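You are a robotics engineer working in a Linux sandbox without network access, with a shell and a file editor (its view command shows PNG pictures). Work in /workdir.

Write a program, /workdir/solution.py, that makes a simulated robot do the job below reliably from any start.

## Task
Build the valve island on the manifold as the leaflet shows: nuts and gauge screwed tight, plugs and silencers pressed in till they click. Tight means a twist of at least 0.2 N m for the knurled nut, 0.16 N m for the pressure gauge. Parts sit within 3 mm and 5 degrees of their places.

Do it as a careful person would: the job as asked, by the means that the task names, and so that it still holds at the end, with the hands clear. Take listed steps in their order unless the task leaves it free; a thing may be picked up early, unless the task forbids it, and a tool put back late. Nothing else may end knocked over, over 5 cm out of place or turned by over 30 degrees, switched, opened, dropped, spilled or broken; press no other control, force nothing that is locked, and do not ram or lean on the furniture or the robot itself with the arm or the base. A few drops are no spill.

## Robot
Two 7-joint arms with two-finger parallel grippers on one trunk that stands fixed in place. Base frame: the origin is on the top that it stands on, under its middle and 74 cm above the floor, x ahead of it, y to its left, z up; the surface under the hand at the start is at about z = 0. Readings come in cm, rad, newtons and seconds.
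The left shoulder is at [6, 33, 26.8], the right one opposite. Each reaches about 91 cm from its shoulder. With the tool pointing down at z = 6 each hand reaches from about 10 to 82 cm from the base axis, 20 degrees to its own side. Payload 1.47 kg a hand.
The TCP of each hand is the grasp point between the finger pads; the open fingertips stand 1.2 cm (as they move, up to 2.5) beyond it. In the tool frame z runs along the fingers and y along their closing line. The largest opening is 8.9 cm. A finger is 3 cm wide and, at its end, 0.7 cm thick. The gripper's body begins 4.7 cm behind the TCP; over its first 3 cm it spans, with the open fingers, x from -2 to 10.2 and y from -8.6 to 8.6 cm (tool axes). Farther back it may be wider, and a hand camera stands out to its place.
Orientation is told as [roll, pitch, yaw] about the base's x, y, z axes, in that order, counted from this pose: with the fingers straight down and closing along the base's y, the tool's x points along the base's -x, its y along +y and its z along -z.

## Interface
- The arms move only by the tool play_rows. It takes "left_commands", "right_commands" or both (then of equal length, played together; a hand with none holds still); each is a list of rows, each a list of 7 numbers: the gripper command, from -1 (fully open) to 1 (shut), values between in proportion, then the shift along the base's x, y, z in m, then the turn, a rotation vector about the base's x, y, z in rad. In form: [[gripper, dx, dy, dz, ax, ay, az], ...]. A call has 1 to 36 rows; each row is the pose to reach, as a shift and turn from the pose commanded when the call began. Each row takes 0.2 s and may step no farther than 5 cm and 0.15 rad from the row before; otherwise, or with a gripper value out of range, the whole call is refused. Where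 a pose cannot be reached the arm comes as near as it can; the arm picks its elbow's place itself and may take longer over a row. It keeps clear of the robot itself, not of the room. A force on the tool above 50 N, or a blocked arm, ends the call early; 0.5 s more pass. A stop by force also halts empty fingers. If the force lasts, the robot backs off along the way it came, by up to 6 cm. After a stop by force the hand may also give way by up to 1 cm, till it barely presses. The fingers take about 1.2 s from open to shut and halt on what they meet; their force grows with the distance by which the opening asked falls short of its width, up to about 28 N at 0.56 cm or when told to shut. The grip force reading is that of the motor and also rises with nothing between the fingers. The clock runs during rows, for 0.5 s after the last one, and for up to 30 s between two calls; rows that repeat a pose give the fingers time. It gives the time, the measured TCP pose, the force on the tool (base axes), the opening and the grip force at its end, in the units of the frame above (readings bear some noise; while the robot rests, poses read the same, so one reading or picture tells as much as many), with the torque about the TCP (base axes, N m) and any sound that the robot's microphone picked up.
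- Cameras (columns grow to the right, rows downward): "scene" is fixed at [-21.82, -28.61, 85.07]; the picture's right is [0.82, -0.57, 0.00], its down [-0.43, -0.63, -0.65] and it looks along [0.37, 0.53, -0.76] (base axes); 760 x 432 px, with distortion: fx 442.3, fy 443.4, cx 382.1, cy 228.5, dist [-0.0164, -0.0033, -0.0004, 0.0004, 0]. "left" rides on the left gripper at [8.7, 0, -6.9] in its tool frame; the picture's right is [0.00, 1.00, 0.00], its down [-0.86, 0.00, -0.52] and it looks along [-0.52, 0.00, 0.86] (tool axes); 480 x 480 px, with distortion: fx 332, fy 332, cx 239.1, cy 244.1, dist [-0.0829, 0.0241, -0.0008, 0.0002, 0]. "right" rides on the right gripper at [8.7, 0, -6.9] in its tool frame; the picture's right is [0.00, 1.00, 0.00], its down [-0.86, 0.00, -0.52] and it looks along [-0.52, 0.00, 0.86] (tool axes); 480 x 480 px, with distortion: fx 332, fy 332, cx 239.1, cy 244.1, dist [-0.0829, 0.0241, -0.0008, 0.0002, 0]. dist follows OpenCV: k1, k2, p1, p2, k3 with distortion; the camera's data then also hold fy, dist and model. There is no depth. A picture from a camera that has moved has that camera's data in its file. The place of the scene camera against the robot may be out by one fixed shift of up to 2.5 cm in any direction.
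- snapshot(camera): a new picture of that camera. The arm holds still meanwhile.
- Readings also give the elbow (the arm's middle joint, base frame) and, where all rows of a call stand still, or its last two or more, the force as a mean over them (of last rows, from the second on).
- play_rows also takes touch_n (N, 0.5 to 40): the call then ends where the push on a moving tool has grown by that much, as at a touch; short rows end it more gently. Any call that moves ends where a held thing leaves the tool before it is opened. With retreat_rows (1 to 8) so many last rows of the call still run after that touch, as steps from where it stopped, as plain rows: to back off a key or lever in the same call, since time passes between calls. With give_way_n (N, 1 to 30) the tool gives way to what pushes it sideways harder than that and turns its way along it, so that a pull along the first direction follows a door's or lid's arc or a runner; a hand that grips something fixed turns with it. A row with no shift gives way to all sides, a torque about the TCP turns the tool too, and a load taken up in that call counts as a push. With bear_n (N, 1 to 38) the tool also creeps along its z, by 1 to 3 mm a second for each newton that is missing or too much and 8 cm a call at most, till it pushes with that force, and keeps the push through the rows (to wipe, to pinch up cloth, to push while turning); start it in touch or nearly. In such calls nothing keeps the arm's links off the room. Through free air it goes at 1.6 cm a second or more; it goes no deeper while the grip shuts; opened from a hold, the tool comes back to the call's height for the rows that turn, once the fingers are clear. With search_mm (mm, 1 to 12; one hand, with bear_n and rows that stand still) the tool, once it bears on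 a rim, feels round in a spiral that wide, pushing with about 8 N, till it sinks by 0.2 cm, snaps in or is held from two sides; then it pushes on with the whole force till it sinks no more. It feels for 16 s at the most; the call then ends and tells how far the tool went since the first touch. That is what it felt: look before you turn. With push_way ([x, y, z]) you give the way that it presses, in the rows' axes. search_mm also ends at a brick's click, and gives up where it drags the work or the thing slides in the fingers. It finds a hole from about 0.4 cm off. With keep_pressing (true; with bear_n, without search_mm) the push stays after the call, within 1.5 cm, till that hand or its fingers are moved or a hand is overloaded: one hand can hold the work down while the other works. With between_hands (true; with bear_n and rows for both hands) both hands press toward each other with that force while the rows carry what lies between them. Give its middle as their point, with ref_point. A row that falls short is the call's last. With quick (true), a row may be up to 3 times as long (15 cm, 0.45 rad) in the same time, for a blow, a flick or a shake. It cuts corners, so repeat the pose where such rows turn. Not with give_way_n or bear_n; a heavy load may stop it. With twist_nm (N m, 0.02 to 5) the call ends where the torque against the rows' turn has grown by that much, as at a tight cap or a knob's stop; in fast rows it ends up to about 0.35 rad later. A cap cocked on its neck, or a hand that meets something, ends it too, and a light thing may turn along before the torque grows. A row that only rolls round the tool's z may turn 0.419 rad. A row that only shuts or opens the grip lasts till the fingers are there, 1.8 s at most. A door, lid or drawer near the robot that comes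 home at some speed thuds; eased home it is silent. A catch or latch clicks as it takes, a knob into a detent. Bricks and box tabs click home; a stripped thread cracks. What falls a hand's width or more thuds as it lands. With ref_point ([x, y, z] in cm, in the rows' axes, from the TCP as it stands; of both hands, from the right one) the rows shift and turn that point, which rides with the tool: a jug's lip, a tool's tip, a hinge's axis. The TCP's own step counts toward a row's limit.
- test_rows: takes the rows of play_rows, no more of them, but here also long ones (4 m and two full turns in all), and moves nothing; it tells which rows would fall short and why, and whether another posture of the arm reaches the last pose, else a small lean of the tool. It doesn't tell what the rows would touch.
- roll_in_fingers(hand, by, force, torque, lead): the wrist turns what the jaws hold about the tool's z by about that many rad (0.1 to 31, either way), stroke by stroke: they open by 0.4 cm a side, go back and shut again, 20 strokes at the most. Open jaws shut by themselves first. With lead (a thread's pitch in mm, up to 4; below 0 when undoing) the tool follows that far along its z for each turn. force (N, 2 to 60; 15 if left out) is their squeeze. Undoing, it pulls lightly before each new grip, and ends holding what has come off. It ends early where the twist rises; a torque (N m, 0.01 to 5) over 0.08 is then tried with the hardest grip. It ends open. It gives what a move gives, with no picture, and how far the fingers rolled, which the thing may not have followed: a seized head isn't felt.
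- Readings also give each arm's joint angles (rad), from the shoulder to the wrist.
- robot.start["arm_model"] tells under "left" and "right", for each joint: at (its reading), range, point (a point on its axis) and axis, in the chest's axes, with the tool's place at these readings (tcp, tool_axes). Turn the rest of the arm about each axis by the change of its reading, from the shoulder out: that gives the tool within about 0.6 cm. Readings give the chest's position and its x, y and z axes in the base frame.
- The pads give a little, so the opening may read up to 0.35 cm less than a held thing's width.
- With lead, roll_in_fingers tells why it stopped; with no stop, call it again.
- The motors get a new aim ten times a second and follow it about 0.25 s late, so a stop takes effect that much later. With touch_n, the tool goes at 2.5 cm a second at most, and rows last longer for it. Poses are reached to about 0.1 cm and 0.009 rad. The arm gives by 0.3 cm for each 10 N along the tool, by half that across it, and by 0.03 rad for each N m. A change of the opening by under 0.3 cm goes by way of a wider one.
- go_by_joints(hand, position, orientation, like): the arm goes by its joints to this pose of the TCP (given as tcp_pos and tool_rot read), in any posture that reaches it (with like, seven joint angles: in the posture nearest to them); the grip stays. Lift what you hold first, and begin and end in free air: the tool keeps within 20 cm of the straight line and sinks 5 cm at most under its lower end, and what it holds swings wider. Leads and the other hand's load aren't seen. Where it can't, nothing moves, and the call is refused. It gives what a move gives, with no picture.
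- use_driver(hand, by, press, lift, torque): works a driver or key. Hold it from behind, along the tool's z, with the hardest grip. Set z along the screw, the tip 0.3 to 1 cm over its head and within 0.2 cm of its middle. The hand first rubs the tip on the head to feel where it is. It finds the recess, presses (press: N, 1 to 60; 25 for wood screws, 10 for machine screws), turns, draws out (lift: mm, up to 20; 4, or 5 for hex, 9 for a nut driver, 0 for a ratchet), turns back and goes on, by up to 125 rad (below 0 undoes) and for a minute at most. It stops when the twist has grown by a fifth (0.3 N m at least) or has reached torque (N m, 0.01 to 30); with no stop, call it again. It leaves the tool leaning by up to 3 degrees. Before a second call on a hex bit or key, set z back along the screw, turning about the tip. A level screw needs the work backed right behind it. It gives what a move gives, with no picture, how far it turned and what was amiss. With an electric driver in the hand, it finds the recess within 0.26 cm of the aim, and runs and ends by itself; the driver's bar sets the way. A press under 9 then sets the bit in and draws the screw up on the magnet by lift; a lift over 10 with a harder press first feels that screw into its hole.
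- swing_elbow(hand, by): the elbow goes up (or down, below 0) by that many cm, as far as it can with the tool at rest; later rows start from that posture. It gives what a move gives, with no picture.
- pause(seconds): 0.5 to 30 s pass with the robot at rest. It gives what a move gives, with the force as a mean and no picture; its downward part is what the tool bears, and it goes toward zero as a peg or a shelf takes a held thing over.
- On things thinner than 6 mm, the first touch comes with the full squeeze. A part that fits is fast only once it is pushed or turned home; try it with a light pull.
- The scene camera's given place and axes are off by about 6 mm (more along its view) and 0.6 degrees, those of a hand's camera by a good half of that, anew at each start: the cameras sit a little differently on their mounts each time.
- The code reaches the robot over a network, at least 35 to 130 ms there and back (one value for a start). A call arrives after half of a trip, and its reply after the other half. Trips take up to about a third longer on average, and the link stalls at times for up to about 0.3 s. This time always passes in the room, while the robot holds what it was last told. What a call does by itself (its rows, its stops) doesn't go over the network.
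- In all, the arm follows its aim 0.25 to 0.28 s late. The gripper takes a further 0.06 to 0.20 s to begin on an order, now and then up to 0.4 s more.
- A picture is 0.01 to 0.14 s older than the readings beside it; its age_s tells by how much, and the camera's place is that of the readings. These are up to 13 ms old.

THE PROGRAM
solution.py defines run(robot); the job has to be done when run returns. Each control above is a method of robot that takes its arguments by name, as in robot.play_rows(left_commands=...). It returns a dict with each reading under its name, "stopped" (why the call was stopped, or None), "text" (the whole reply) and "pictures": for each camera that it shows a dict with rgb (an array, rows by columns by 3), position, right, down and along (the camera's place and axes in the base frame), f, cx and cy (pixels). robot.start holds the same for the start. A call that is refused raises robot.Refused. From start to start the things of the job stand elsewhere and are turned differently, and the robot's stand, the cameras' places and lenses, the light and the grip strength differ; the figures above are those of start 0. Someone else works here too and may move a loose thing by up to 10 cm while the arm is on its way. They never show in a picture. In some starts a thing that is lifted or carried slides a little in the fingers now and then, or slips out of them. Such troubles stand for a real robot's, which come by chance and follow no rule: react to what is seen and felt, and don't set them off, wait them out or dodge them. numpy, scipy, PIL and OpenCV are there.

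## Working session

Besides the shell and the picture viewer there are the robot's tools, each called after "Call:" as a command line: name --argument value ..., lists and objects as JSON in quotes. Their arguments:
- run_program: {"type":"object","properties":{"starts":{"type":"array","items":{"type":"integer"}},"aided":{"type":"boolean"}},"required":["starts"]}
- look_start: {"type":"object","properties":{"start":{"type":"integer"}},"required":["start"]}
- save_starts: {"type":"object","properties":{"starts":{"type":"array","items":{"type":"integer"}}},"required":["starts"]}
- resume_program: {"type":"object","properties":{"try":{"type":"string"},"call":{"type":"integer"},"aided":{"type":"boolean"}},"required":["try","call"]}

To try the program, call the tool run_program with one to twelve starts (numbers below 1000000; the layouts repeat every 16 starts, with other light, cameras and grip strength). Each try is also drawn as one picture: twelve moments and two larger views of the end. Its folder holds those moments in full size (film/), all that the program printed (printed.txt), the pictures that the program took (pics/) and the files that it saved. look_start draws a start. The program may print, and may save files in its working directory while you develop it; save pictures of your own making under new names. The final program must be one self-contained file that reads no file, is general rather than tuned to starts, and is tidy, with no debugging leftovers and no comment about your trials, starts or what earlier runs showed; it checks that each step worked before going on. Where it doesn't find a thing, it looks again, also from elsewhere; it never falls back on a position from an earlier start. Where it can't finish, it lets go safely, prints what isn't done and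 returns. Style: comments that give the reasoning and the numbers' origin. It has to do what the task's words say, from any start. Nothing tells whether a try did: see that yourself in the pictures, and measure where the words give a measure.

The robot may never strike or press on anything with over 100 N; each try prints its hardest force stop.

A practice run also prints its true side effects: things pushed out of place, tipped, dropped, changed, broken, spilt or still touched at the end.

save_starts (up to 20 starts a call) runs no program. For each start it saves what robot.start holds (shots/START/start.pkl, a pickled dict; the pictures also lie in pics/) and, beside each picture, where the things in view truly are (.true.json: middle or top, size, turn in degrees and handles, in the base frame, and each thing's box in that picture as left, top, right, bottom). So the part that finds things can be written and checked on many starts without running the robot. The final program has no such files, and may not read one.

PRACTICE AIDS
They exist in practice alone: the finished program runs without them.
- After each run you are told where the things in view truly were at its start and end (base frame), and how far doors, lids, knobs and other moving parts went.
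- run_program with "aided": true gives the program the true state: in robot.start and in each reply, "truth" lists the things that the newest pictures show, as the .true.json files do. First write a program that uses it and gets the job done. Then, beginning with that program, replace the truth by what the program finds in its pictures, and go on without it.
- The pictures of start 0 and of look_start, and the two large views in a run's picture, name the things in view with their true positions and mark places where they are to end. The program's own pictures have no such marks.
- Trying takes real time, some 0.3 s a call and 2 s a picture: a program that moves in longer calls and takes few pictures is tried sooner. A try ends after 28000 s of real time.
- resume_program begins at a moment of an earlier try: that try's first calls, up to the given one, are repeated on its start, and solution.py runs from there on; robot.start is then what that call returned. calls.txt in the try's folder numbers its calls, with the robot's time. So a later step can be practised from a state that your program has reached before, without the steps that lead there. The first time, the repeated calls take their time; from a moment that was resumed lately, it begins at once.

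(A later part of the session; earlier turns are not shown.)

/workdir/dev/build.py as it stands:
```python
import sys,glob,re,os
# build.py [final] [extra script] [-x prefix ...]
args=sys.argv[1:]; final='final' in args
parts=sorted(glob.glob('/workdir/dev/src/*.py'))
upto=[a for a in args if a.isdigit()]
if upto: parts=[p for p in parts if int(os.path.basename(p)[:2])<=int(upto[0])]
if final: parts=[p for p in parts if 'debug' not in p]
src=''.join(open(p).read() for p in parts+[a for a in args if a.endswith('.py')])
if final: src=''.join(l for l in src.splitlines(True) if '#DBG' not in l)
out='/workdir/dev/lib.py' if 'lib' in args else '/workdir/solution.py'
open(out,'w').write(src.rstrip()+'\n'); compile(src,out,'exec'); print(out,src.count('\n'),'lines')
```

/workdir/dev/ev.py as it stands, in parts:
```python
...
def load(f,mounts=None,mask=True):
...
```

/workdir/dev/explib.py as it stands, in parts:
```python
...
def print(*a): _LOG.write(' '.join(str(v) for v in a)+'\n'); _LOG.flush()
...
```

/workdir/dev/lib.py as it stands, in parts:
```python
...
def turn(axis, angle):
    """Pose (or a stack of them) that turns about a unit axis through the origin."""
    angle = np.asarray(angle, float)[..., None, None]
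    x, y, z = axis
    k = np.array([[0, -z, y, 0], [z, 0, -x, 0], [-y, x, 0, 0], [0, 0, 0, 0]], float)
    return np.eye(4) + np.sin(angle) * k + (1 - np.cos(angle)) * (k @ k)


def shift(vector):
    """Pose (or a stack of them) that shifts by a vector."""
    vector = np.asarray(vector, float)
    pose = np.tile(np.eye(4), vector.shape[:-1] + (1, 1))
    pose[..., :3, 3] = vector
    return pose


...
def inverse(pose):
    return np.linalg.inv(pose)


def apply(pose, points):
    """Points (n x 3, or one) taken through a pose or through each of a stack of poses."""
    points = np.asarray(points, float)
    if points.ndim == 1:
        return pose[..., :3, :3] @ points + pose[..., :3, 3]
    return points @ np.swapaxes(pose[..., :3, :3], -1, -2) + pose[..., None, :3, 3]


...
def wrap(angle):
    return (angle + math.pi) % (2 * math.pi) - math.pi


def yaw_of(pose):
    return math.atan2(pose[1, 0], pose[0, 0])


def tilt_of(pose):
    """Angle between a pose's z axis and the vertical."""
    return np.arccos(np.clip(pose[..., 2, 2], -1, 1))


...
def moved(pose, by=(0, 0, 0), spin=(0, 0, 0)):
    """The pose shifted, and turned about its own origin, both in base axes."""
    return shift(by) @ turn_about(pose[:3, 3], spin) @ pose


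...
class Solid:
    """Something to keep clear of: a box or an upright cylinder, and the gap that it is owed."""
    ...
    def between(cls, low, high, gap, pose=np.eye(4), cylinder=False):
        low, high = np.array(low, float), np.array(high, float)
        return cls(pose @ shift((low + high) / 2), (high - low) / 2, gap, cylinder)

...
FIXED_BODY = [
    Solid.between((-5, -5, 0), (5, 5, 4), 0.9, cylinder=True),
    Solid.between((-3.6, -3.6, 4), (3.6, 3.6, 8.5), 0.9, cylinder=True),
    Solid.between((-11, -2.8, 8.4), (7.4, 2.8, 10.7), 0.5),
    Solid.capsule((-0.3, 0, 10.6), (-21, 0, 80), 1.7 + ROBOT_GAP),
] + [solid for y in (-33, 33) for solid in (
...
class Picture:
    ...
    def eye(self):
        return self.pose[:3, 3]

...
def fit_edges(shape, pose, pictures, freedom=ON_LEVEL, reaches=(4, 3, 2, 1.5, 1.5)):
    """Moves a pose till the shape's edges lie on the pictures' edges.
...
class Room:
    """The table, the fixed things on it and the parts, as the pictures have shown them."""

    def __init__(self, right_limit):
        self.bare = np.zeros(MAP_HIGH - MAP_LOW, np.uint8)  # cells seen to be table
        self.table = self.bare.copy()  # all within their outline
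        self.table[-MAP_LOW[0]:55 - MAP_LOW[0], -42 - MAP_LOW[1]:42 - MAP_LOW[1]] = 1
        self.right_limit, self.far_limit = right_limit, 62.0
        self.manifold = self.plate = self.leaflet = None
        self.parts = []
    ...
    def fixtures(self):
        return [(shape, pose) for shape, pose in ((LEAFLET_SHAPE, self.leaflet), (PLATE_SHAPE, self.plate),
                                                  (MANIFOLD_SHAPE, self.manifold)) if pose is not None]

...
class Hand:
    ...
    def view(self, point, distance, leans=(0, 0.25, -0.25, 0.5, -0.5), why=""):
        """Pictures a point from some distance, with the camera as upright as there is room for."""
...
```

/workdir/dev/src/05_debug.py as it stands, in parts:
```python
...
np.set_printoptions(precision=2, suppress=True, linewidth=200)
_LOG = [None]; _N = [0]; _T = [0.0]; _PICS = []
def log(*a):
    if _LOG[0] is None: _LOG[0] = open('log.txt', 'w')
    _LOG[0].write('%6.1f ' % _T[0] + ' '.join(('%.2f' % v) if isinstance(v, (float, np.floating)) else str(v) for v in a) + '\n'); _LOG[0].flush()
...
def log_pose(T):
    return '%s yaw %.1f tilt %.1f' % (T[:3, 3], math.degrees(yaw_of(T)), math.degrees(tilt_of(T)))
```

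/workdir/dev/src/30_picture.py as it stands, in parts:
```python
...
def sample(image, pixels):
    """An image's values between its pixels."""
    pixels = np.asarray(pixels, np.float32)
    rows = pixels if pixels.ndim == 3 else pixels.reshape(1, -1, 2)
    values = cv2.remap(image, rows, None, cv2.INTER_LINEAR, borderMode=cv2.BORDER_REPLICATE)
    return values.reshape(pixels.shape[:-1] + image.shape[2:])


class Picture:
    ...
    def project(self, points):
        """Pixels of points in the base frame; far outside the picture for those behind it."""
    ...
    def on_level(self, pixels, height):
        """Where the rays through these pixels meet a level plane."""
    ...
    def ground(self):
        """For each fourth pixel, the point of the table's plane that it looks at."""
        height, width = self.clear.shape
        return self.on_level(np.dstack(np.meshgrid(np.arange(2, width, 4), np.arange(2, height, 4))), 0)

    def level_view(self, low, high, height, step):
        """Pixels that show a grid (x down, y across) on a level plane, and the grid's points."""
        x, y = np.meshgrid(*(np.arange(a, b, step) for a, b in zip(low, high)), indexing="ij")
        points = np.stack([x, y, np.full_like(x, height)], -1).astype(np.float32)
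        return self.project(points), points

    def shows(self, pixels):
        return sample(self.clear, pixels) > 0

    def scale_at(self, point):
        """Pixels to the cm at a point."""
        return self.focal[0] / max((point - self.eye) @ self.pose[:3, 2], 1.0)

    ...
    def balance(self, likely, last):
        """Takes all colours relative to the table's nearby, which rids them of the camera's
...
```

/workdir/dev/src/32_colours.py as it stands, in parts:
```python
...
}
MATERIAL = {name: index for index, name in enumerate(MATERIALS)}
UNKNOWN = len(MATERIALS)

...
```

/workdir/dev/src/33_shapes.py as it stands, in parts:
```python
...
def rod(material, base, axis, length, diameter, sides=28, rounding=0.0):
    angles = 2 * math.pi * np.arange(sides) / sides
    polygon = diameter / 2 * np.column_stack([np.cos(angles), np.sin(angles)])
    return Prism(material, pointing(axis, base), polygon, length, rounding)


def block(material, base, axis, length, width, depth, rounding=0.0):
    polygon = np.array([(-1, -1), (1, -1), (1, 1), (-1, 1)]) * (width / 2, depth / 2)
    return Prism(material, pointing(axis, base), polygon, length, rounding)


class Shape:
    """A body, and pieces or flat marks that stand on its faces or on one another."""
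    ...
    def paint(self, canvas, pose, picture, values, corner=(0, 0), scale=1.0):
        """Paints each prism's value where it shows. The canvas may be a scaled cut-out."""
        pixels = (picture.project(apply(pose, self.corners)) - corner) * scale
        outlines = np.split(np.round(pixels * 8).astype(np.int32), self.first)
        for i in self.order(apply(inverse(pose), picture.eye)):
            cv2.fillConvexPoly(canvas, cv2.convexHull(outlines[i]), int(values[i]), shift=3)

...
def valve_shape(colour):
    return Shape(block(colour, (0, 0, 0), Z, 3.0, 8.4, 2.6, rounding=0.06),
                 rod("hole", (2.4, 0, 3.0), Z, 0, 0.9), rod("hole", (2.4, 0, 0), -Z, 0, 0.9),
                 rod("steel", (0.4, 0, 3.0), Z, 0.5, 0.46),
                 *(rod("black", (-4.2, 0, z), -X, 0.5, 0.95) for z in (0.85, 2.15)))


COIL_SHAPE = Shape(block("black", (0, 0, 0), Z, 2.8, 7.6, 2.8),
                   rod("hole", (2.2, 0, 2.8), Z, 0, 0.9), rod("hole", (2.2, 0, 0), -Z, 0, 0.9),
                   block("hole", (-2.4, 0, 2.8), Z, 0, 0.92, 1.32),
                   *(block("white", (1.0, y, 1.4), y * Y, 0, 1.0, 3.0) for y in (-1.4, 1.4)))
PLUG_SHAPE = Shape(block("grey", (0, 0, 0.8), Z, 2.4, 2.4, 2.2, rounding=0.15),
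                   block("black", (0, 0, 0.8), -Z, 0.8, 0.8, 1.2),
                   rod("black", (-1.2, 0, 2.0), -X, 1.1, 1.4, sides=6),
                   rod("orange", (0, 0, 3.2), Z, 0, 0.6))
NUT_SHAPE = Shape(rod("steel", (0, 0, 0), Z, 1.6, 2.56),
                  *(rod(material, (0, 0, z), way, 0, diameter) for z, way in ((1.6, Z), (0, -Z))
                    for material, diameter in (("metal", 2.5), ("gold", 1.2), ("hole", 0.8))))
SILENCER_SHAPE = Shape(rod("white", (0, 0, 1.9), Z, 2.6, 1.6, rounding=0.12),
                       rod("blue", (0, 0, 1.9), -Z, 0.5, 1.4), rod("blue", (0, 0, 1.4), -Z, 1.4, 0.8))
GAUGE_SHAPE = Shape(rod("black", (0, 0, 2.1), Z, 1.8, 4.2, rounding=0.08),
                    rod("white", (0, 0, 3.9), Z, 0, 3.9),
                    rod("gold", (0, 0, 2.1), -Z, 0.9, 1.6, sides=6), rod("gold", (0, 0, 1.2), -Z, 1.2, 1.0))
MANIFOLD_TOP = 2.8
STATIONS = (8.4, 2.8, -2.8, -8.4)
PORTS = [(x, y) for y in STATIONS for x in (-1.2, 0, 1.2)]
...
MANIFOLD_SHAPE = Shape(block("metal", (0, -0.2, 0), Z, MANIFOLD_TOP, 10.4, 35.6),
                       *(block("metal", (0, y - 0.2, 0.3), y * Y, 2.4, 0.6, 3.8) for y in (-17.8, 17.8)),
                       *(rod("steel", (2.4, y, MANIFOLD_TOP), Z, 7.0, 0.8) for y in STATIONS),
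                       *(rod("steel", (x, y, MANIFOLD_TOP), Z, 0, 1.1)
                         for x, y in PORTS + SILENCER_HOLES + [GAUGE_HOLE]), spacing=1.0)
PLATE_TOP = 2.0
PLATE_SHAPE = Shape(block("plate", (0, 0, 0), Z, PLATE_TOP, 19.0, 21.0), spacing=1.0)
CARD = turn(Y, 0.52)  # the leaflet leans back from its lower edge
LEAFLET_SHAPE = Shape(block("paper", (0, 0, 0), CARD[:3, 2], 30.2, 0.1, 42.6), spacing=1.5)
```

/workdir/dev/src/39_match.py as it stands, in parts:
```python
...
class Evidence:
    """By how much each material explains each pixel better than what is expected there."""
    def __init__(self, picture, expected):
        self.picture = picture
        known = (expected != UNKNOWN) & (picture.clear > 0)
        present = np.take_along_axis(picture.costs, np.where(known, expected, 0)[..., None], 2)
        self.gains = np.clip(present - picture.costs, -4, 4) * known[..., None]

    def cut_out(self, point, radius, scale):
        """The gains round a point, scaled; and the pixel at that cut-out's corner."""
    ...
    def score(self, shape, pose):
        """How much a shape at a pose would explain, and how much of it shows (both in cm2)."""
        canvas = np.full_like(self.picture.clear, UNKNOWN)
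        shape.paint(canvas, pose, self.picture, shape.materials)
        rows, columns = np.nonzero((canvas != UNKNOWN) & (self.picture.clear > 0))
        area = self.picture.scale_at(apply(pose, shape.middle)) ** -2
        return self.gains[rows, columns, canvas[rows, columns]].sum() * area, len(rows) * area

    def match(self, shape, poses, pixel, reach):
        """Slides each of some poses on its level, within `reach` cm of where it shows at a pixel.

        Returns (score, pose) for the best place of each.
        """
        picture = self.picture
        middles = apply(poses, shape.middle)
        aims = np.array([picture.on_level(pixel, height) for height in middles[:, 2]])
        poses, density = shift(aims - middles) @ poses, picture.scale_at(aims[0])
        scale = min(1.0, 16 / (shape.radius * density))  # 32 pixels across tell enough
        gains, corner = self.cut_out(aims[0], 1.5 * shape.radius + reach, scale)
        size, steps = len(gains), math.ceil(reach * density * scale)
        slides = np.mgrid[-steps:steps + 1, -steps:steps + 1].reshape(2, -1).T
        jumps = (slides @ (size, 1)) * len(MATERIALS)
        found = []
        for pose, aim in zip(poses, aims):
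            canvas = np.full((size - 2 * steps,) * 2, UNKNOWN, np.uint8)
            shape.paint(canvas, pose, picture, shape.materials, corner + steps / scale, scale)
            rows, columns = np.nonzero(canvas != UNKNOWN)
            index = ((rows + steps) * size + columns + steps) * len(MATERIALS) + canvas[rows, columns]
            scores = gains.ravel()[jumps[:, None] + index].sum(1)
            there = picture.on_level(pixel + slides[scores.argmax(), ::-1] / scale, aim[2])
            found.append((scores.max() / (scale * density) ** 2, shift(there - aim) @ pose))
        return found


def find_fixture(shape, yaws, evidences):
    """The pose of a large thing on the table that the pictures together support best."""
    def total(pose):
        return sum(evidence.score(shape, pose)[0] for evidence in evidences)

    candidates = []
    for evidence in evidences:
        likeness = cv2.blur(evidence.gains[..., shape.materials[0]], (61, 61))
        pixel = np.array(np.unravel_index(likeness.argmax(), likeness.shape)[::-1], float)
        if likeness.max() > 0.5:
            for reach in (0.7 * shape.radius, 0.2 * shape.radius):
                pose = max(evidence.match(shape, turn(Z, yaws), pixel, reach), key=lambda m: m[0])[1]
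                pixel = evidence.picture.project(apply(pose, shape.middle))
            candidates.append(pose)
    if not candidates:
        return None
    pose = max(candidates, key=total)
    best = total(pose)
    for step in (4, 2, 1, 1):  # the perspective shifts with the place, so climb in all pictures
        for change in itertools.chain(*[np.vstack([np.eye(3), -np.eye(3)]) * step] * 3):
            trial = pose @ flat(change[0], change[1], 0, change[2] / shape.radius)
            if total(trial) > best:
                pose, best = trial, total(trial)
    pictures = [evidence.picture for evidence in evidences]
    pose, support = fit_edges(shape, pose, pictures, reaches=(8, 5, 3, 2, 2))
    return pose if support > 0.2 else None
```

View /tmp/a.png

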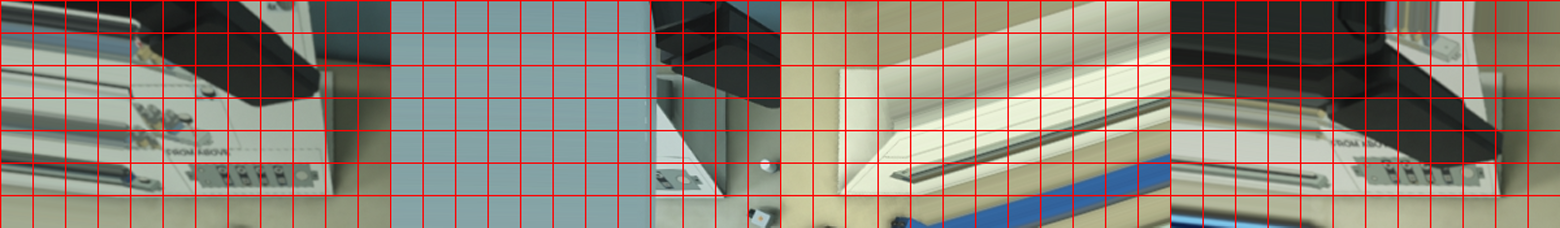

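```bash
cd /workdir; python - <<'EOF'
p='/workdir/dev/src/32_colours.py'; s=open(p).read()
a=s.index('    "table"'); b=s.index('}\nMATERIAL =')
s=s[:a]+'''    "table": ((0.0, 0.0, 0.0), (0.10, 0.018, 0.012)),
    "shade": ((-0.35, -0.015, 0.0), (0.25, 0.025, 0.015)),
    "paper": ((0.2, -0.13, -0.04), (0.22, 0.035, 0.02)),
    "plate": ((-0.4, -0.28, -0.03), (0.2, 0.04, 0.02)),
    "metal": ((0.27, -0.19, -0.04), (0.24, 0.045, 0.03)),
    "steel": ((-0.4, -0.21, -0.02), (0.4, 0.08, 0.03)),
    "white": ((0.25, -0.14, -0.045), (0.22, 0.04, 0.025)),
    "grey": ((0.0, -0.18, -0.03), (0.24, 0.045, 0.02)),
    "black": ((-0.65, -0.17, -0.035), (0.27, 0.06, 0.025)),
    "hole": ((-1.0, -0.1, -0.03), (0.3, 0.4, 0.08)),
    "gold": ((-0.1, 0.55, 0.16), (0.33, 0.2, 0.07)),
    "blue": ((-0.38, -0.85, -0.01), (0.3, 0.27, 0.05)),
    "orange": ((0.0, 0.35, -0.06), (0.22, 0.25, 0.04)),
'''+s[b:]
open(p,'w').write(s)
p='/workdir/dev/src/33_shapes.py'; s=open(p).read()
s=s.replace('''LEAFLET_SHAPE = Shape(block("paper", (0, 0, 0), CARD[:3, 2], 30.2, 0.1, 42.6), spacing=1.5)''','''LEAFLET_SHAPE = Shape(block("paper", (0, 0, 0), CARD[:3, 2], 30.2, 0.1, 42.6),
                      block("paper", (0.1, 0, 0.1), X, 19.2, 42.6, 0.2), spacing=1.5)''')
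s=s.replace('''rod("black", (-1.2, 0, 2.0), -X, 1.1, 1.4, sides=6)''','''rod("black", (-1.2, 0, 2.0), -X, 1.1, 1.35, sides=6)''')
s=s.replace('Z, 2.6, 1.6, rounding=0.12)','Z, 2.6, 1.6, rounding=0.2)')
open(p,'w').write(s)
EOF
cat > dev/src/35_kinds.py <<'EOF'
# --------------------------------------------------------------------------------------
# The parts
# --------------------------------------------------------------------------------------
def leaning(angle):
    """Which way is down, in its own frame, for a part that has tipped toward its x."""
    return math.sin(angle) * X - math.cos(angle) * Z


class Kind:
    """A kind of part: its looks, and the ways in which it can lie (upright first)."""

    def __init__(self, name, shape, count, downs, round_=False):
        self.name, self.shape, self.count, self.round = name, shape, count, round_
        self.rests = []
        for down in [-Z] + downs:
            pose = np.eye(4)
            pose[:3, :3] = Rotation.align_vectors([-Z], [down])[0].as_matrix()
            self.rests.append(shift((0, 0, -apply(pose, shape.corners)[:, 2].min())) @ pose)
        self.guesses = np.array([turn(Z, yaw) @ rest for rest in self.rests
                                 for yaw in self.yaws(rest, 24)])

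    def yaws(self, pose, count):
        """Turns about the vertical that make a difference to a part that lies like this."""
        return [0.0] if self.round and abs(pose[2, 2]) > 0.99 else np.arange(count) * math.tau / count

    def solid(self, pose, gap):
        corners = self.shape.corners
        return Solid.between(corners.min(0), corners.max(0), gap, pose, cylinder=self.round)


BLUE_VALVE, GOLD_VALVE = (Kind(f"{colour} valve", valve_shape(colour), 2, [Y, -Y, X, leaning(-3.03)])
                          for colour in ("blue", "gold"))
COIL = Kind("coil", COIL_SHAPE, 4, [Y, -Y, X, -X, Z])
GAUGE = Kind("gauge", GAUGE_SHAPE, 1, [X, Z, leaning(0.92)], round_=True)
PLUG = Kind("plug", PLUG_SHAPE, 4, [X, Y, -Y, Z, -X, leaning(-0.63), leaning(0.75)])
SILENCER = Kind("silencer", SILENCER_SHAPE, 2, [X, Z], round_=True)
NUT = Kind("nut", NUT_SHAPE, 4, [X], round_=True)
KINDS = (BLUE_VALVE, GOLD_VALVE, COIL, GAUGE, PLUG, SILENCER, NUT)


class Part:
    """A part where it was last seen or left."""

    def __init__(self, kind, pose, sharpness=0.0):
        self.kind, self.pose = kind, pose
        self.sharpness = sharpness  # pixels to the cm of the picture that the pose comes from
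        self.fitted = False

    @property
    def middle(self):
        return apply(self.pose, self.kind.shape.middle)

    def solid(self):
        """A pose is good to about three pixels."""
        return self.kind.solid(self.pose, 0.15 if self.fitted else min(3 / max(self.sharpness, 1), 0.6))


EOF
python - <<'EOF'
p='/workdir/dev/src/39_match.py'; s=open(p).read()
s=s.replace('''        """How much a shape at a pose would explain, and how much of it shows (both in cm2)."""
        canvas = np.full_like(self.picture.clear, UNKNOWN)
        shape.paint(canvas, pose, self.picture, shape.materials)
        rows, columns = np.nonzero((canvas != UNKNOWN) & (self.picture.clear > 0))
        area = self.picture.scale_at(apply(pose, shape.middle)) ** -2
        return self.gains[rows, columns, canvas[rows, columns]].sum() * area, len(rows) * area
''','''        """What a shape at a pose gains in all (times cm2) and per pixel, and the share in view."""
        picture = self.picture
        canvas = np.full_like(picture.clear, UNKNOWN)
        shape.paint(canvas, pose, picture, shape.materials)
        rows, columns = np.nonzero((canvas != UNKNOWN) & self.known)
        gain = self.gains[rows, columns, canvas[rows, columns]].sum()
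        whole = cv2.contourArea(cv2.convexHull(picture.project(apply(pose, shape.corners)).astype(np.float32)))
        return (gain / picture.scale_at(apply(pose, shape.middle)) ** 2, gain / max(len(rows), 1),
                min(len(rows) / max(0.85 * whole, 1), 1.0))
''')
s=s.replace("        known = (expected","        self.known = known = (expected")
s=s.replace('''def find_fixture(''','''    def identify(self, pixel, levels, kinds=KINDS):
        """The part that best explains what shows round a pixel, lying on one of these levels."""
        picture, guesses = self.picture, []
        there = picture.on_level(pixel, levels[0] + 1.5)
        density = picture.scale_at(there)
        for kind in kinds:
            # Skip a kind whose own colours could not make a good match, or the best, here.
            shape = kind.shape
            scale = min(1.0, 8 / (shape.radius * density))
            gains = self.cut_out(there, 1.3 * shape.radius, scale)[0][..., shape.materials[:3]]
            bound = np.maximum(gains.max(-1), 0).sum() / (scale * density) ** 2
            if bound > max([0.6 * shape.radius ** 2] + [0.8 * guess[0] for guess in guesses]):
                poses = np.concatenate([shift((0, 0, level)) @ kind.guesses for level in levels])
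                found = self.match(shape, poses, pixel, 0.5 * shape.radius + 0.3)
                guesses += [(score, pose, kind) for score, pose in found]
        guesses.sort(key=lambda guess: -guess[0])

        best, tried = (0.0, None), []
        for rough, pose, kind in guesses:
            if len(tried) == 6 or rough < 0.75 * guesses[0][0]:
                break
            if any(other is kind and np.abs(pose - twin)[:3, :3].max() < 0.3 for other, twin in tried):
                continue
            tried.append((kind, pose))
            reach = max(2.0, 0.25 * density)
            pose, support = fit_edges(kind.shape, pose, [picture], reaches=(reach, 0.7 * reach, 2, 1.5, 1.5))
            total, mean, share = self.score(kind.shape, pose)
            # Parts are mostly upright, which settles the near ties of coarse pictures.
            merit = total * (1 + support) * (1.06 if tilt_of(pose) < 0.01 else 1)
            log('      guess', kind.name, log_pose(pose), 'rough', rough, 'total', total, 'mean', mean, 'share', share, 'sup', support, 'merit', merit) if _VERBOSE else None  #DBG
            if merit > best[0] and mean > 1.3 and share > 0.5 and support > 0.25:
                best = (merit, Part(kind, pose, density * share ** 3))
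                best[1].quality = (mean, share, support)  #DBG
        return best[1]

    def surprises(self, pixel_size):
        """Pixels at the middles of the patches that the room does not explain, largest first."""
        odd = (self.gains[..., MATERIAL["metal"]:].max(-1) > 2.5).astype(np.uint8)
        disc = cv2.getStructuringElement(cv2.MORPH_ELLIPSE, (max(3, int(0.6 / pixel_size) | 1),) * 2)
        _, _, stats, middles = cv2.connectedComponentsWithStats(cv2.morphologyEx(odd, cv2.MORPH_OPEN, disc))
        areas = stats[1:, cv2.CC_STAT_AREA] * pixel_size ** 2
        return [middles[1 + i] for i in np.argsort(-areas) if areas[i] > 1.1]


def find_fixture(''').replace("        return found\n\n\n    def identify","        return found\n\n    def identify")
open(p,'w').write(s)
p='/workdir/dev/src/05_debug.py'; s=open(p).read()
s=s.replace("_PICS = []","_VERBOSE = False")
open(p,'w').write(s)
EOF
cat > dev/src/40_room.py <<'EOF'
# --------------------------------------------------------------------------------------
# What is known of the room
# --------------------------------------------------------------------------------------
MAP_LOW, MAP_HIGH = np.array([-8, -110]), np.array([110, 110])  # the map has cells of 1 cm


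class Room:
    """The table, the fixed things on it and the parts, as the pictures have shown them."""

    def __init__(self, right_limit):
        self.bare = np.zeros(MAP_HIGH - MAP_LOW, bool)  # cells seen to be table
        self.low, self.high = np.array([0.0, -40.0]), np.array([62.0, 40.0])  # round the arms' feet
        self.right_limit = right_limit
        self.manifold = self.plate = self.leaflet = None
        self.parts = []

    def on_table(self, points, margin=0.0):
        return ((points[..., :2] > self.low + margin) & (points[..., :2] < self.high - margin)).all(-1)

    def map_table(self, picture):
        """Widens the known table by what a picture shows of it."""
        pixels, _ = picture.level_view(MAP_LOW, MAP_HIGH, 0, 1)
        like = (np.abs(picture.colours) < (0.5, 0.06, 0.035)).all(-1).astype(np.uint8)
        cells = (sample(like, np.round(pixels)) > 0) & picture.shows(pixels)
        self.bare |= ndimage.binary_opening(cells, np.ones((5, 5)))
        # The floor has the table's colour, so take the edge that several lines across agree on.
        for axis, lines in enumerate((self.bare.T, self.bare)):
            lines = lines[lines.sum(1) > 15]
            if len(lines):
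                first, last = lines.argmax(1), lines.shape[1] - 1 - lines[:, ::-1].argmax(1)
                self.low[axis] = min(self.low[axis], MAP_LOW[axis] + np.percentile(first, 35))
                self.high[axis] = max(self.high[axis], MAP_LOW[axis] + np.percentile(last, 65))

    def solids(self, without=()):
        """What the arms have to keep clear of. Walls may stand at the far and the right edge."""
        solids = FIXED_BODY + [
            Solid.between((-99, -200, -9), (200, 200, 0), 0.12),
            Solid.between((self.high[0], -200, 0), (200, 200, 200), 1.0),
            Solid.between((-99, -200, 0), (200, min(self.right_limit, self.low[1]), 200), 0.0)]
        if self.leaflet is None:  # the tallest thing, 26 cm, may still be anywhere
            return solids + [Solid.between((20, -200, 0), (200, 200, 28), 0.0),
                             Solid.between((-99, -200, 0), (20, 200, 12), 0.0)]
        solids += [Solid.between((0, -21.3, 0), (8, 21.3, 30.2), 0.7, self.leaflet @ CARD),
                   Solid.between((8, -21.3, 0), (19.3, 21.3, 14), 0.7, self.leaflet),
                   Solid.between((0, -21.3, 0), (19.3, 21.3, 0.2), 0.7, self.leaflet)]
        if self.plate is not None:  # pins stand 0.6 cm out of it
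            solids.append(Solid.between((-9.5, -10.5, 0), (9.5, 10.5, PLATE_TOP + 0.55), 0.12, self.plate))
        if self.manifold is not None:
            solids += [Solid.between((-5.2, -18, 0), (5.2, 17.6, MANIFOLD_TOP), 0.12, self.manifold),
                       Solid.between((-1.9, -20.4, 0), (1.9, 20, 1.1), 0.15, self.manifold)]
            solids += [Solid.between((STUD_X - 0.4, y - 0.4, 0), (STUD_X + 0.4, y + 0.4, STUD_TOP), 0.15,
                                     self.manifold, cylinder=True) for y in STATIONS]
        return solids + [part.solid() for part in self.parts if part not in without]

    def expected(self, picture, parts=(), hidden=()):
        """The material that each pixel should show with these parts; unknown on hidden fixtures."""
        canvas = np.where(self.on_table(picture.ground(), 1.5), MATERIAL["table"], UNKNOWN)
        canvas = canvas.astype(np.uint8).repeat(4, 0).repeat(4, 1)
        for shape, pose in ((LEAFLET_SHAPE, self.leaflet), (PLATE_SHAPE, self.plate),
                            (MANIFOLD_SHAPE, self.manifold)):
            if pose is not None:
                values = [UNKNOWN] * len(shape.prisms) if shape in hidden else shape.materials
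                shape.paint(canvas, pose, picture, values)
        for part in sorted(parts, key=lambda part: -np.linalg.norm(part.middle - picture.eye)):
            shape = part.kind.shape
            shape.paint(canvas, part.pose, picture, [UNKNOWN] * len(shape.prisms))
        return canvas

    def evidence(self, picture, without=()):
        """Evidence for parts other than the known ones, or for those left out."""
        parts = [part for part in self.parts if part not in without]
        return Evidence(picture, self.expected(picture, parts, (LEAFLET_SHAPE, MANIFOLD_SHAPE)))

    def levels(self, picture, pixel):
        """The heights on which something that shows at a pixel may lie."""
        if self.plate is None:
            return [0.0]
        inside = -np.max(np.abs(apply(inverse(self.plate), picture.on_level(pixel, 3.0))[:2]) - (9.5, 10.5))
        return [PLATE_TOP] * bool(inside > -1.5) + [0.0] * bool(inside < 2.0)

    def observe(self, picture, afresh=()):
        """Brings the loose parts up to date with a picture: any of them may have been moved."""
        for part in [part for part in self.parts if not part.fitted]:
            pixel, density = picture.project(part.middle), picture.scale_at(part.middle)
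            if np.abs(pixel - picture.centre).max() > 240:
                continue
            evidence = self.evidence(picture, [part])
            _, mean, share = evidence.score(part.kind.shape, part.pose)
            sharper = density * share ** 3 > 1.3 * part.sharpness
            if share > 0.6 and (part in afresh or sharper or mean < 1.0):
                found = evidence.identify(pixel, self.levels(picture, pixel))
                if found is not None and found.kind is part.kind:
                    part.pose, part.sharpness = found.pose, found.sharpness
                    part.quality = found.quality  #DBG
                elif found is not None or mean < 1.0:
                    log('   gone', part.kind.name, part.middle, mean, share)  #DBG
                    self.parts.remove(part)

        tried = []
        while len(tried) < 30:
            evidence = self.evidence(picture)
            size = 1 / picture.scale_at(picture.on_level(picture.centre, 2.0))
            for pixel in evidence.surprises(size):
                if all(np.linalg.norm(pixel - other) * size > 1.0 for other in tried):
                    tried.append(pixel)
                    found = evidence.identify(pixel, self.levels(picture, pixel))
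                    if found is not None:
                        log('   new', found.kind.name, found.middle, log_pose(found.pose)[-22:], np.array(found.quality))  #DBG
                        self.parts.append(found)
                        break
            else:
                break


EOF
sed -i 's/^STATIONS = (8.4, 2.8, -2.8, -8.4)/STATIONS = (8.4, 2.8, -2.8, -8.4)\nSTUD_X, STUD_TOP = 2.4, 9.8/; s/rod("steel", (2.4, y, MANIFOLD_TOP), Z, 7.0, 0.8)/rod("steel", (STUD_X, y, MANIFOLD_TOP), Z, 7.0, 0.8)/' dev/src/33_shapes.py
cat >> dev/ev.py <<'EOF'
def kind_of(t):
    for k in KINDS:
        w=k.name.split()
        if all(x in t['name'] for x in w): return k
def compare(parts,truth):
    out=[]; used=set()
    for t in truth:
        k=kind_of(t)
        if k is None: continue
        near=sorted(parts,key=lambda p:np.linalg.norm(p.middle[:2]-t['centre'][:2]))[:1]
        if not near or np.linalg.norm(near[0].middle[:2]-t['centre'][:2])>2: out.append('MISS %s %s'%(k.name,t['centre'])); continue
        p=near[0]; used.add(id(p)); e=p.middle-t['centre']; dy=math.degrees(wrap(yaw_of(p.pose)-math.radians(t['yaw']+90)))
        bad=p.kind is not k or abs(math.degrees(tilt_of(p.pose))-t['tilt'])>10 or (not k.round and t['tilt']<2 and abs(dy)>10) or np.abs(e).max()>0.6
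        if bad: out.append('BAD %s as %s e%s dyaw %.0f tilt %.0f/%d'%(k.name,p.kind.name,e,dy,math.degrees(tilt_of(p.pose)),t['tilt']))
    return out+['extra %s %s t%.0f'%(p.kind.name,p.middle,math.degrees(tilt_of(p.pose))) for p in parts if id(p) not in used]
def all_truth(Ps):
    out=[]
    for P in Ps:
        for t in P.truth:
            if not any(u['name']==t['name'] and np.linalg.norm(np.subtract(u['centre'],t['centre']))<0.5 for u in out): out.append(t)
    return out
EOF
python dev/build.py lib; cat > /tmp/t7.py <<'EOF'
import sys; sys.path.insert(0,'/workdir/dev')
from ev import *
cal=pickle.load(open('/tmp/cal15.pkl','rb'))
for k in (16,17,18,19,20,22,23,24,25,26):
    Ps=[load(f,cal[k][1]) for f in sorted(glob.glob('/workdir/runs/015_start%d/p*over.pkl'%k))]; t=time.time()
    R=Room(-46.5); last={}
    for i in (1,0,2,3,4,5):
        P=Ps[i]; last[P.hand]=P.balance(R.expected(P)==0,last.get(P.hand)); R.map_table(P)
    R.manifold=m=cal[k][0]
    R.plate=find_fixture(PLATE_SHAPE,np.arange(0,math.pi,0.13),[Evidence(P,R.expected(P)) for P in Ps])
    R.leaflet=find_fixture(LEAFLET_SHAPE,np.arange(-0.8,0.81,0.1),[Evidence(P,R.expected(P)) for P in Ps])
    t1=time.time(); log('start',k)
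    for P in Ps: P.balance(R.expected(P,R.parts)==0,last[P.hand]); R.observe(P)
    print(k,'%.1f %.1fs'%(t1-t,time.time()-t1),'table',R.low-m[:2,3],R.high-m[:2,3],len(R.parts),compare(R.parts,all_truth(Ps)))
EOF
python /tmp/t7.py
```

```text
/workdir/dev/lib.py 1357 lines
16 1.7 13.8s table [-28.97 -65.01] [47.03 64.99] 19 ['BAD blue valve as coil e[ 0.65  0.03 -0.4 ] dyaw 0 tilt 0/0', 'BAD coil as coil e[ 0.04 -0.03 -0.  ] dyaw 0 tilt 180/0', 'BAD blue valve as coil e[-0.04 -0.23 -0.4 ] dyaw 180 tilt 0/0', 'BAD coil as coil e[-0.07 -0.04 -0.  ] dyaw -1 tilt 180/0', 'BAD nut as plug e[0.02 0.35 0.45] dyaw -138 tilt 36/0', 'MISS nut [19.1, -5.4, 2.8]', 'BAD plug as plug e[ 0.55 -0.4   0.  ] dyaw -13 tilt 0/0', 'MISS nut [21.7, -10.3, 2.8]', 'MISS nut [28.4, -10.9, 2.8]', 'extra gauge [59.39  1.61  1.58] t53', 'extra gauge [59.17  5.81  1.58] t53', 'extra gauge [36.31 13.59  1.95] t0', 'extra plug [31.66 37.26  1.25] t36']
17 2.0 14.1s table [-33.02 -65.02] [46.98 64.98] 20 ['BAD blue valve as coil e[-0.09  0.24 -0.4 ] dyaw -179 tilt 180/0', 'BAD coil as coil e[-0.01 -0.03 -0.  ] dyaw -180 tilt 180/0', 'BAD gold valve as gold valve e[ 0.28  0.45 -0.05] dyaw -180 tilt 0/0', 'BAD coil as coil e[-0.09  0.06 -0.  ] dyaw 1 tilt 180/0', 'MISS nut [35.7, -49.9, 2.8]', 'BAD nut as plug e[0.04 0.37 0.8 ] dyaw -50 tilt 0/0', 'MISS nut [29.5, -55.1, 2.8]', 'MISS nut [35.3, -55.6, 2.8]', 'extra coil [ 60.46 -42.94   1.4 ] t90', 'extra gauge [  5.92 -53.13   1.95] t0', 'extra coil [41.28  9.69  3.8 ] t90', 'extra silencer [ 37.55 -30.82   2.25] t0', 'extra plug [ 37.52 -19.36   1.75] t90', 'extra gauge [55.26 -4.91  1.58] t53']
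18 1.8 11.4s table [-33.96 -64.07] [47.04 63.93] 22 ['BAD blue valve as coil e[ 0.03  0.22 -0.4 ] dyaw -0 tilt 90/0', 'BAD coil as coil e[-0.04  0.06 -0.  ] dyaw -180 tilt 90/0', 'BAD coil as coil e[ 0.03  0.03 -0.  ] dyaw -1 tilt 180/0', 'BAD coil as coil e[-0.04 -0.   -0.  ] dyaw -1 tilt 180/0', 'BAD blue valve as coil e[ 0.11 -0.05 -0.4 ] dyaw 180 tilt 0/0', 'MISS nut [34.7, -49.4, 2.8]', 'BAD nut as plug e[0.46 1.39 0.8 ] dyaw -100 tilt 0/0', 'MISS plug [13.3, -48.6, 1.6]', 'MISS nut [27.4, -57.4, 2.8]', 'BAD nut as plug e[ 0.16 -0.16  0.45] dyaw 79 tilt 36/0', 'extra gauge [ 64.43 -42.63   1.58] t53', 'extra gauge [ 53.2  -51.41   1.95] t0', 'extra plug [ 59.68 -43.24   1.1 ] t90', 'extra coil [ 12.73 -59.97   3.8 ] t90', 'extra plug [37.22  2.48  1.6 ] t180', 'extra coil [ 45.93 -45.81   3.8 ] t90', 'extra plug [56.75 -3.68  1.6 ] t0']
19 2.0 19.6s table [-39.15 -64.91] [47.85 64.09] 18 ['BAD blue valve as coil e[ 0.29 -0.11 -0.4 ] dyaw -180 tilt 0/0', 'BAD gold valve as gold valve e[-0.08  0.33 -0.05] dyaw -180 tilt 0/0', 'BAD gold valve as gold valve e[-0.33  0.15 -0.05] dyaw 180 tilt 0/0', 'BAD coil as coil e[ 0.11  0.09 -0.  ] dyaw 0 tilt 90/0', 'BAD blue valve as coil e[-0.1   0.01 -0.4 ] dyaw 1 tilt 90/0', 'BAD coil as coil e[ 0.    0.14 -0.  ] dyaw -0 tilt 90/0', 'MISS nut [37.0, -1.1, 2.8]', 'MISS nut [39.7, -9.8, 2.8]', 'MISS nut [31.7, -3.9, 2.8]', 'MISS nut [34.6, -14.1, 2.8]', 'BAD plug as plug e[ 1.22 -0.29  0.22] dyaw -85 tilt 43/0', 'BAD coil as coil e[ 0.14 -0.18 -0.  ] dyaw 0 tilt 180/0', 'extra gauge [72.46 -3.24  1.95] t0', 'extra gauge [ 9.3  -5.98  1.58] t53', 'extra nut [49.23 -2.4   1.28] t90', 'extra silencer [7.59 7.01 2.25] t0', 'extra plug [37.56 57.58  1.75] t90']
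20 1.9 13.8s table [-33.99 -63.96] [47.01 65.04] 22 ['BAD blue valve as coil e[ 0.35 -0.68 -0.4 ] dyaw 0 tilt 0/0', 'BAD coil as coil e[ 0.07 -0.07 -0.  ] dyaw -1 tilt 180/0', 'BAD coil as coil e[-0.03  0.01 -0.  ] dyaw -1 tilt 180/0', 'BAD blue valve as coil e[-0.2  0.2 -0.4] dyaw 0 tilt 0/0', 'BAD nut as plug e[0.19 0.27 0.45] dyaw 80 tilt 36/0', 'BAD nut as plug e[0.24 0.5  0.45] dyaw -97 tilt 36/0', 'MISS nut [24.3, -60.2, 2.8]', 'MISS nut [23.4, -54.7, 2.8]', 'extra plug [  5.17 -64.23   1.25] t36', 'extra silencer [ 34.56 -67.19   2.25] t0', 'extra gauge [12.28  7.32  2.1 ] t90', 'extra silencer [15.29 -5.32  2.25] t0', 'extra gauge [56.7  -5.12  1.58] t53', 'extra gauge [51.85 -5.57  1.58] t53', 'extra plug [46.67 32.56  1.75] t90']
22 1.7 11.1s table [-34.04 -63.94] [46.96 65.06] 20 ['BAD blue valve as blue valve e[ 0.25 -0.13 -0.11] dyaw 2 tilt 174/0', 'BAD nut as plug e[-0.16  0.64  0.45] dyaw 121 tilt 36/0', 'MISS nut [27.8, -42.6, 2.8]', 'extra gauge [ 28.81 -64.65   1.95] t0', 'extra gauge [ 63.66 -40.3    1.58] t53', 'extra silencer [ 39.99 -16.69   2.25] t0', 'extra silencer [35.53 -0.21  2.25] t0', 'extra plug [57.03 -1.75  1.6 ] t0']
23 1.9 11.0s table [-34.03 -64.03] [46.97 64.97] 21 ['BAD blue valve as coil e[ 0.5   0.39 -0.4 ] dyaw 1 tilt 0/0', 'BAD coil as coil e[ 0.04  0.   -0.  ] dyaw 1 tilt 180/0', 'BAD coil as coil e[ 0.03 -0.15 -0.  ] dyaw 0 tilt 180/0', 'BAD blue valve as blue valve e[ 0.2  -0.13 -0.11] dyaw -4 tilt 174/0', 'BAD coil as coil e[ 0.37  0.85 -0.  ] dyaw -7 tilt 0/0', 'BAD nut as plug e[-0.08 -0.54 -1.55] dyaw -91 tilt 36/0', 'BAD nut as plug e[ 0.05 -0.01  0.45] dyaw 22 tilt 36/0', 'BAD nut as plug e[-0.82 -0.57  1.02] dyaw 67 tilt 43/0', 'MISS nut [35.8, -49.1, 2.8]', 'extra gauge [ 64.21 -40.37   1.95] t0', 'extra gauge [ 16.48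 -29.83   2.1 ] t90', 'extra silencer [ 31.33 -32.08   2.25] t0', 'extra silencer [ 15.57 -12.64   2.25] t0', 'extra plug [38.52 -7.89  1.25] t36', 'extra nut [40.16 24.93  1.28] t90']
24 1.9 14.1s table [-33.11 -63.98] [46.89 65.02] 21 ['BAD blue valve as coil e[ 0.18 -0.26 -0.4 ] dyaw 0 tilt 0/0', 'BAD coil as coil e[ 0.15  0.08 -0.  ] dyaw -180 tilt 180/0', 'BAD coil as coil e[ 0.1   0.04 -0.  ] dyaw -1 tilt 180/0', 'BAD coil as coil e[ 0.16 -0.02 -0.  ] dyaw 1 tilt 180/0', 'BAD blue valve as coil e[ 0.07  0.47 -0.4 ] dyaw 0 tilt 0/0', 'BAD coil as coil e[ 0.02  0.16 -0.  ] dyaw -7 tilt 90/0', 'BAD nut as plug e[ 1.12 -0.24  1.02] dyaw 149 tilt 43/0', 'MISS nut [33.6, -47.4, 2.8]', 'BAD nut as plug e[0.5  0.33 0.45] dyaw -116 tilt 36/0', 'BAD nut as plug e[0.27 0.78 0.45] dyaw 119 tilt 36/0', 'extra plug [ 66.34 -44.16   1.25] t36', 'extra gauge [ 36.12 -22.53   1.95] t0', 'extra plug [ 40.05 -56.07   1.25] t36', 'extra nut [ 47.46 -48.41   1.28] t90', 'extra plug [35.95 -1.32  1.75] t90']
25 2.1 14.7s table [-29.27 -65.07] [46.73 64.93] 19 ['BAD blue valve as coil e[ 0.16  0.   -0.4 ] dyaw -180 tilt 0/0', 'BAD gold valve as gold valve e[ 0.63  0.4  -0.05] dyaw -180 tilt 0/0', 'BAD coil as coil e[ 0.19  0.1  -0.  ] dyaw -0 tilt 90/0', 'BAD coil as coil e[ 0.14  0.17 -0.  ] dyaw 0 tilt 90/0', 'BAD coil as coil e[ 0.62  0.45 -0.  ] dyaw -9 tilt 90/0', 'MISS nut [20.1, -36.3, 2.8]', 'MISS nut [28.3, -38.9, 2.8]', 'BAD nut as plug e[-0.22  0.2   0.45] dyaw -107 tilt 36/0', 'MISS plug [10.2, -46.7, 1.6]', 'BAD nut as plug e[-0.56 -0.18  0.45] dyaw 134 tilt 36/0', 'extra coil [  6.6 -44.1   1.4] t0', 'extra silencer [ 22.32 -59.66   2.25] t0', 'extra plug [59.44  4.12  1.6 ] t0', 'extra plug [33.2  25.17  1.6 ] t180']
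26 1.8 15.2s table [-29.09 -63.98] [46.91 64.02] 17 ['BAD blue valve as blue valve e[-0.11 -0.25 -0.11] dyaw 3 tilt 174/0', 'BAD coil as coil e[ 0.03 -0.08 -0.  ] dyaw 1 tilt 180/0', 'BAD coil as coil e[ 0.   -0.07 -0.  ] dyaw -0 tilt 180/0', 'BAD blue valve as coil e[ 0.17  0.15 -0.4 ] dyaw 180 tilt 0/0', 'MISS nut [29.6, -22.0, 2.8]', 'MISS nut [21.0, -22.3, 2.8]', 'MISS nut [21.5, -30.5, 2.8]', 'MISS nut [26.1, -35.5, 2.8]', 'extra gauge [39.02 -5.4   1.95] t0', 'extra gauge [ 63.61 -15.03   1.58] t53', 'extra silencer [ 9.65 -3.58  2.25] t0', 'extra plug [59.92 23.36  1.25] t36']
```

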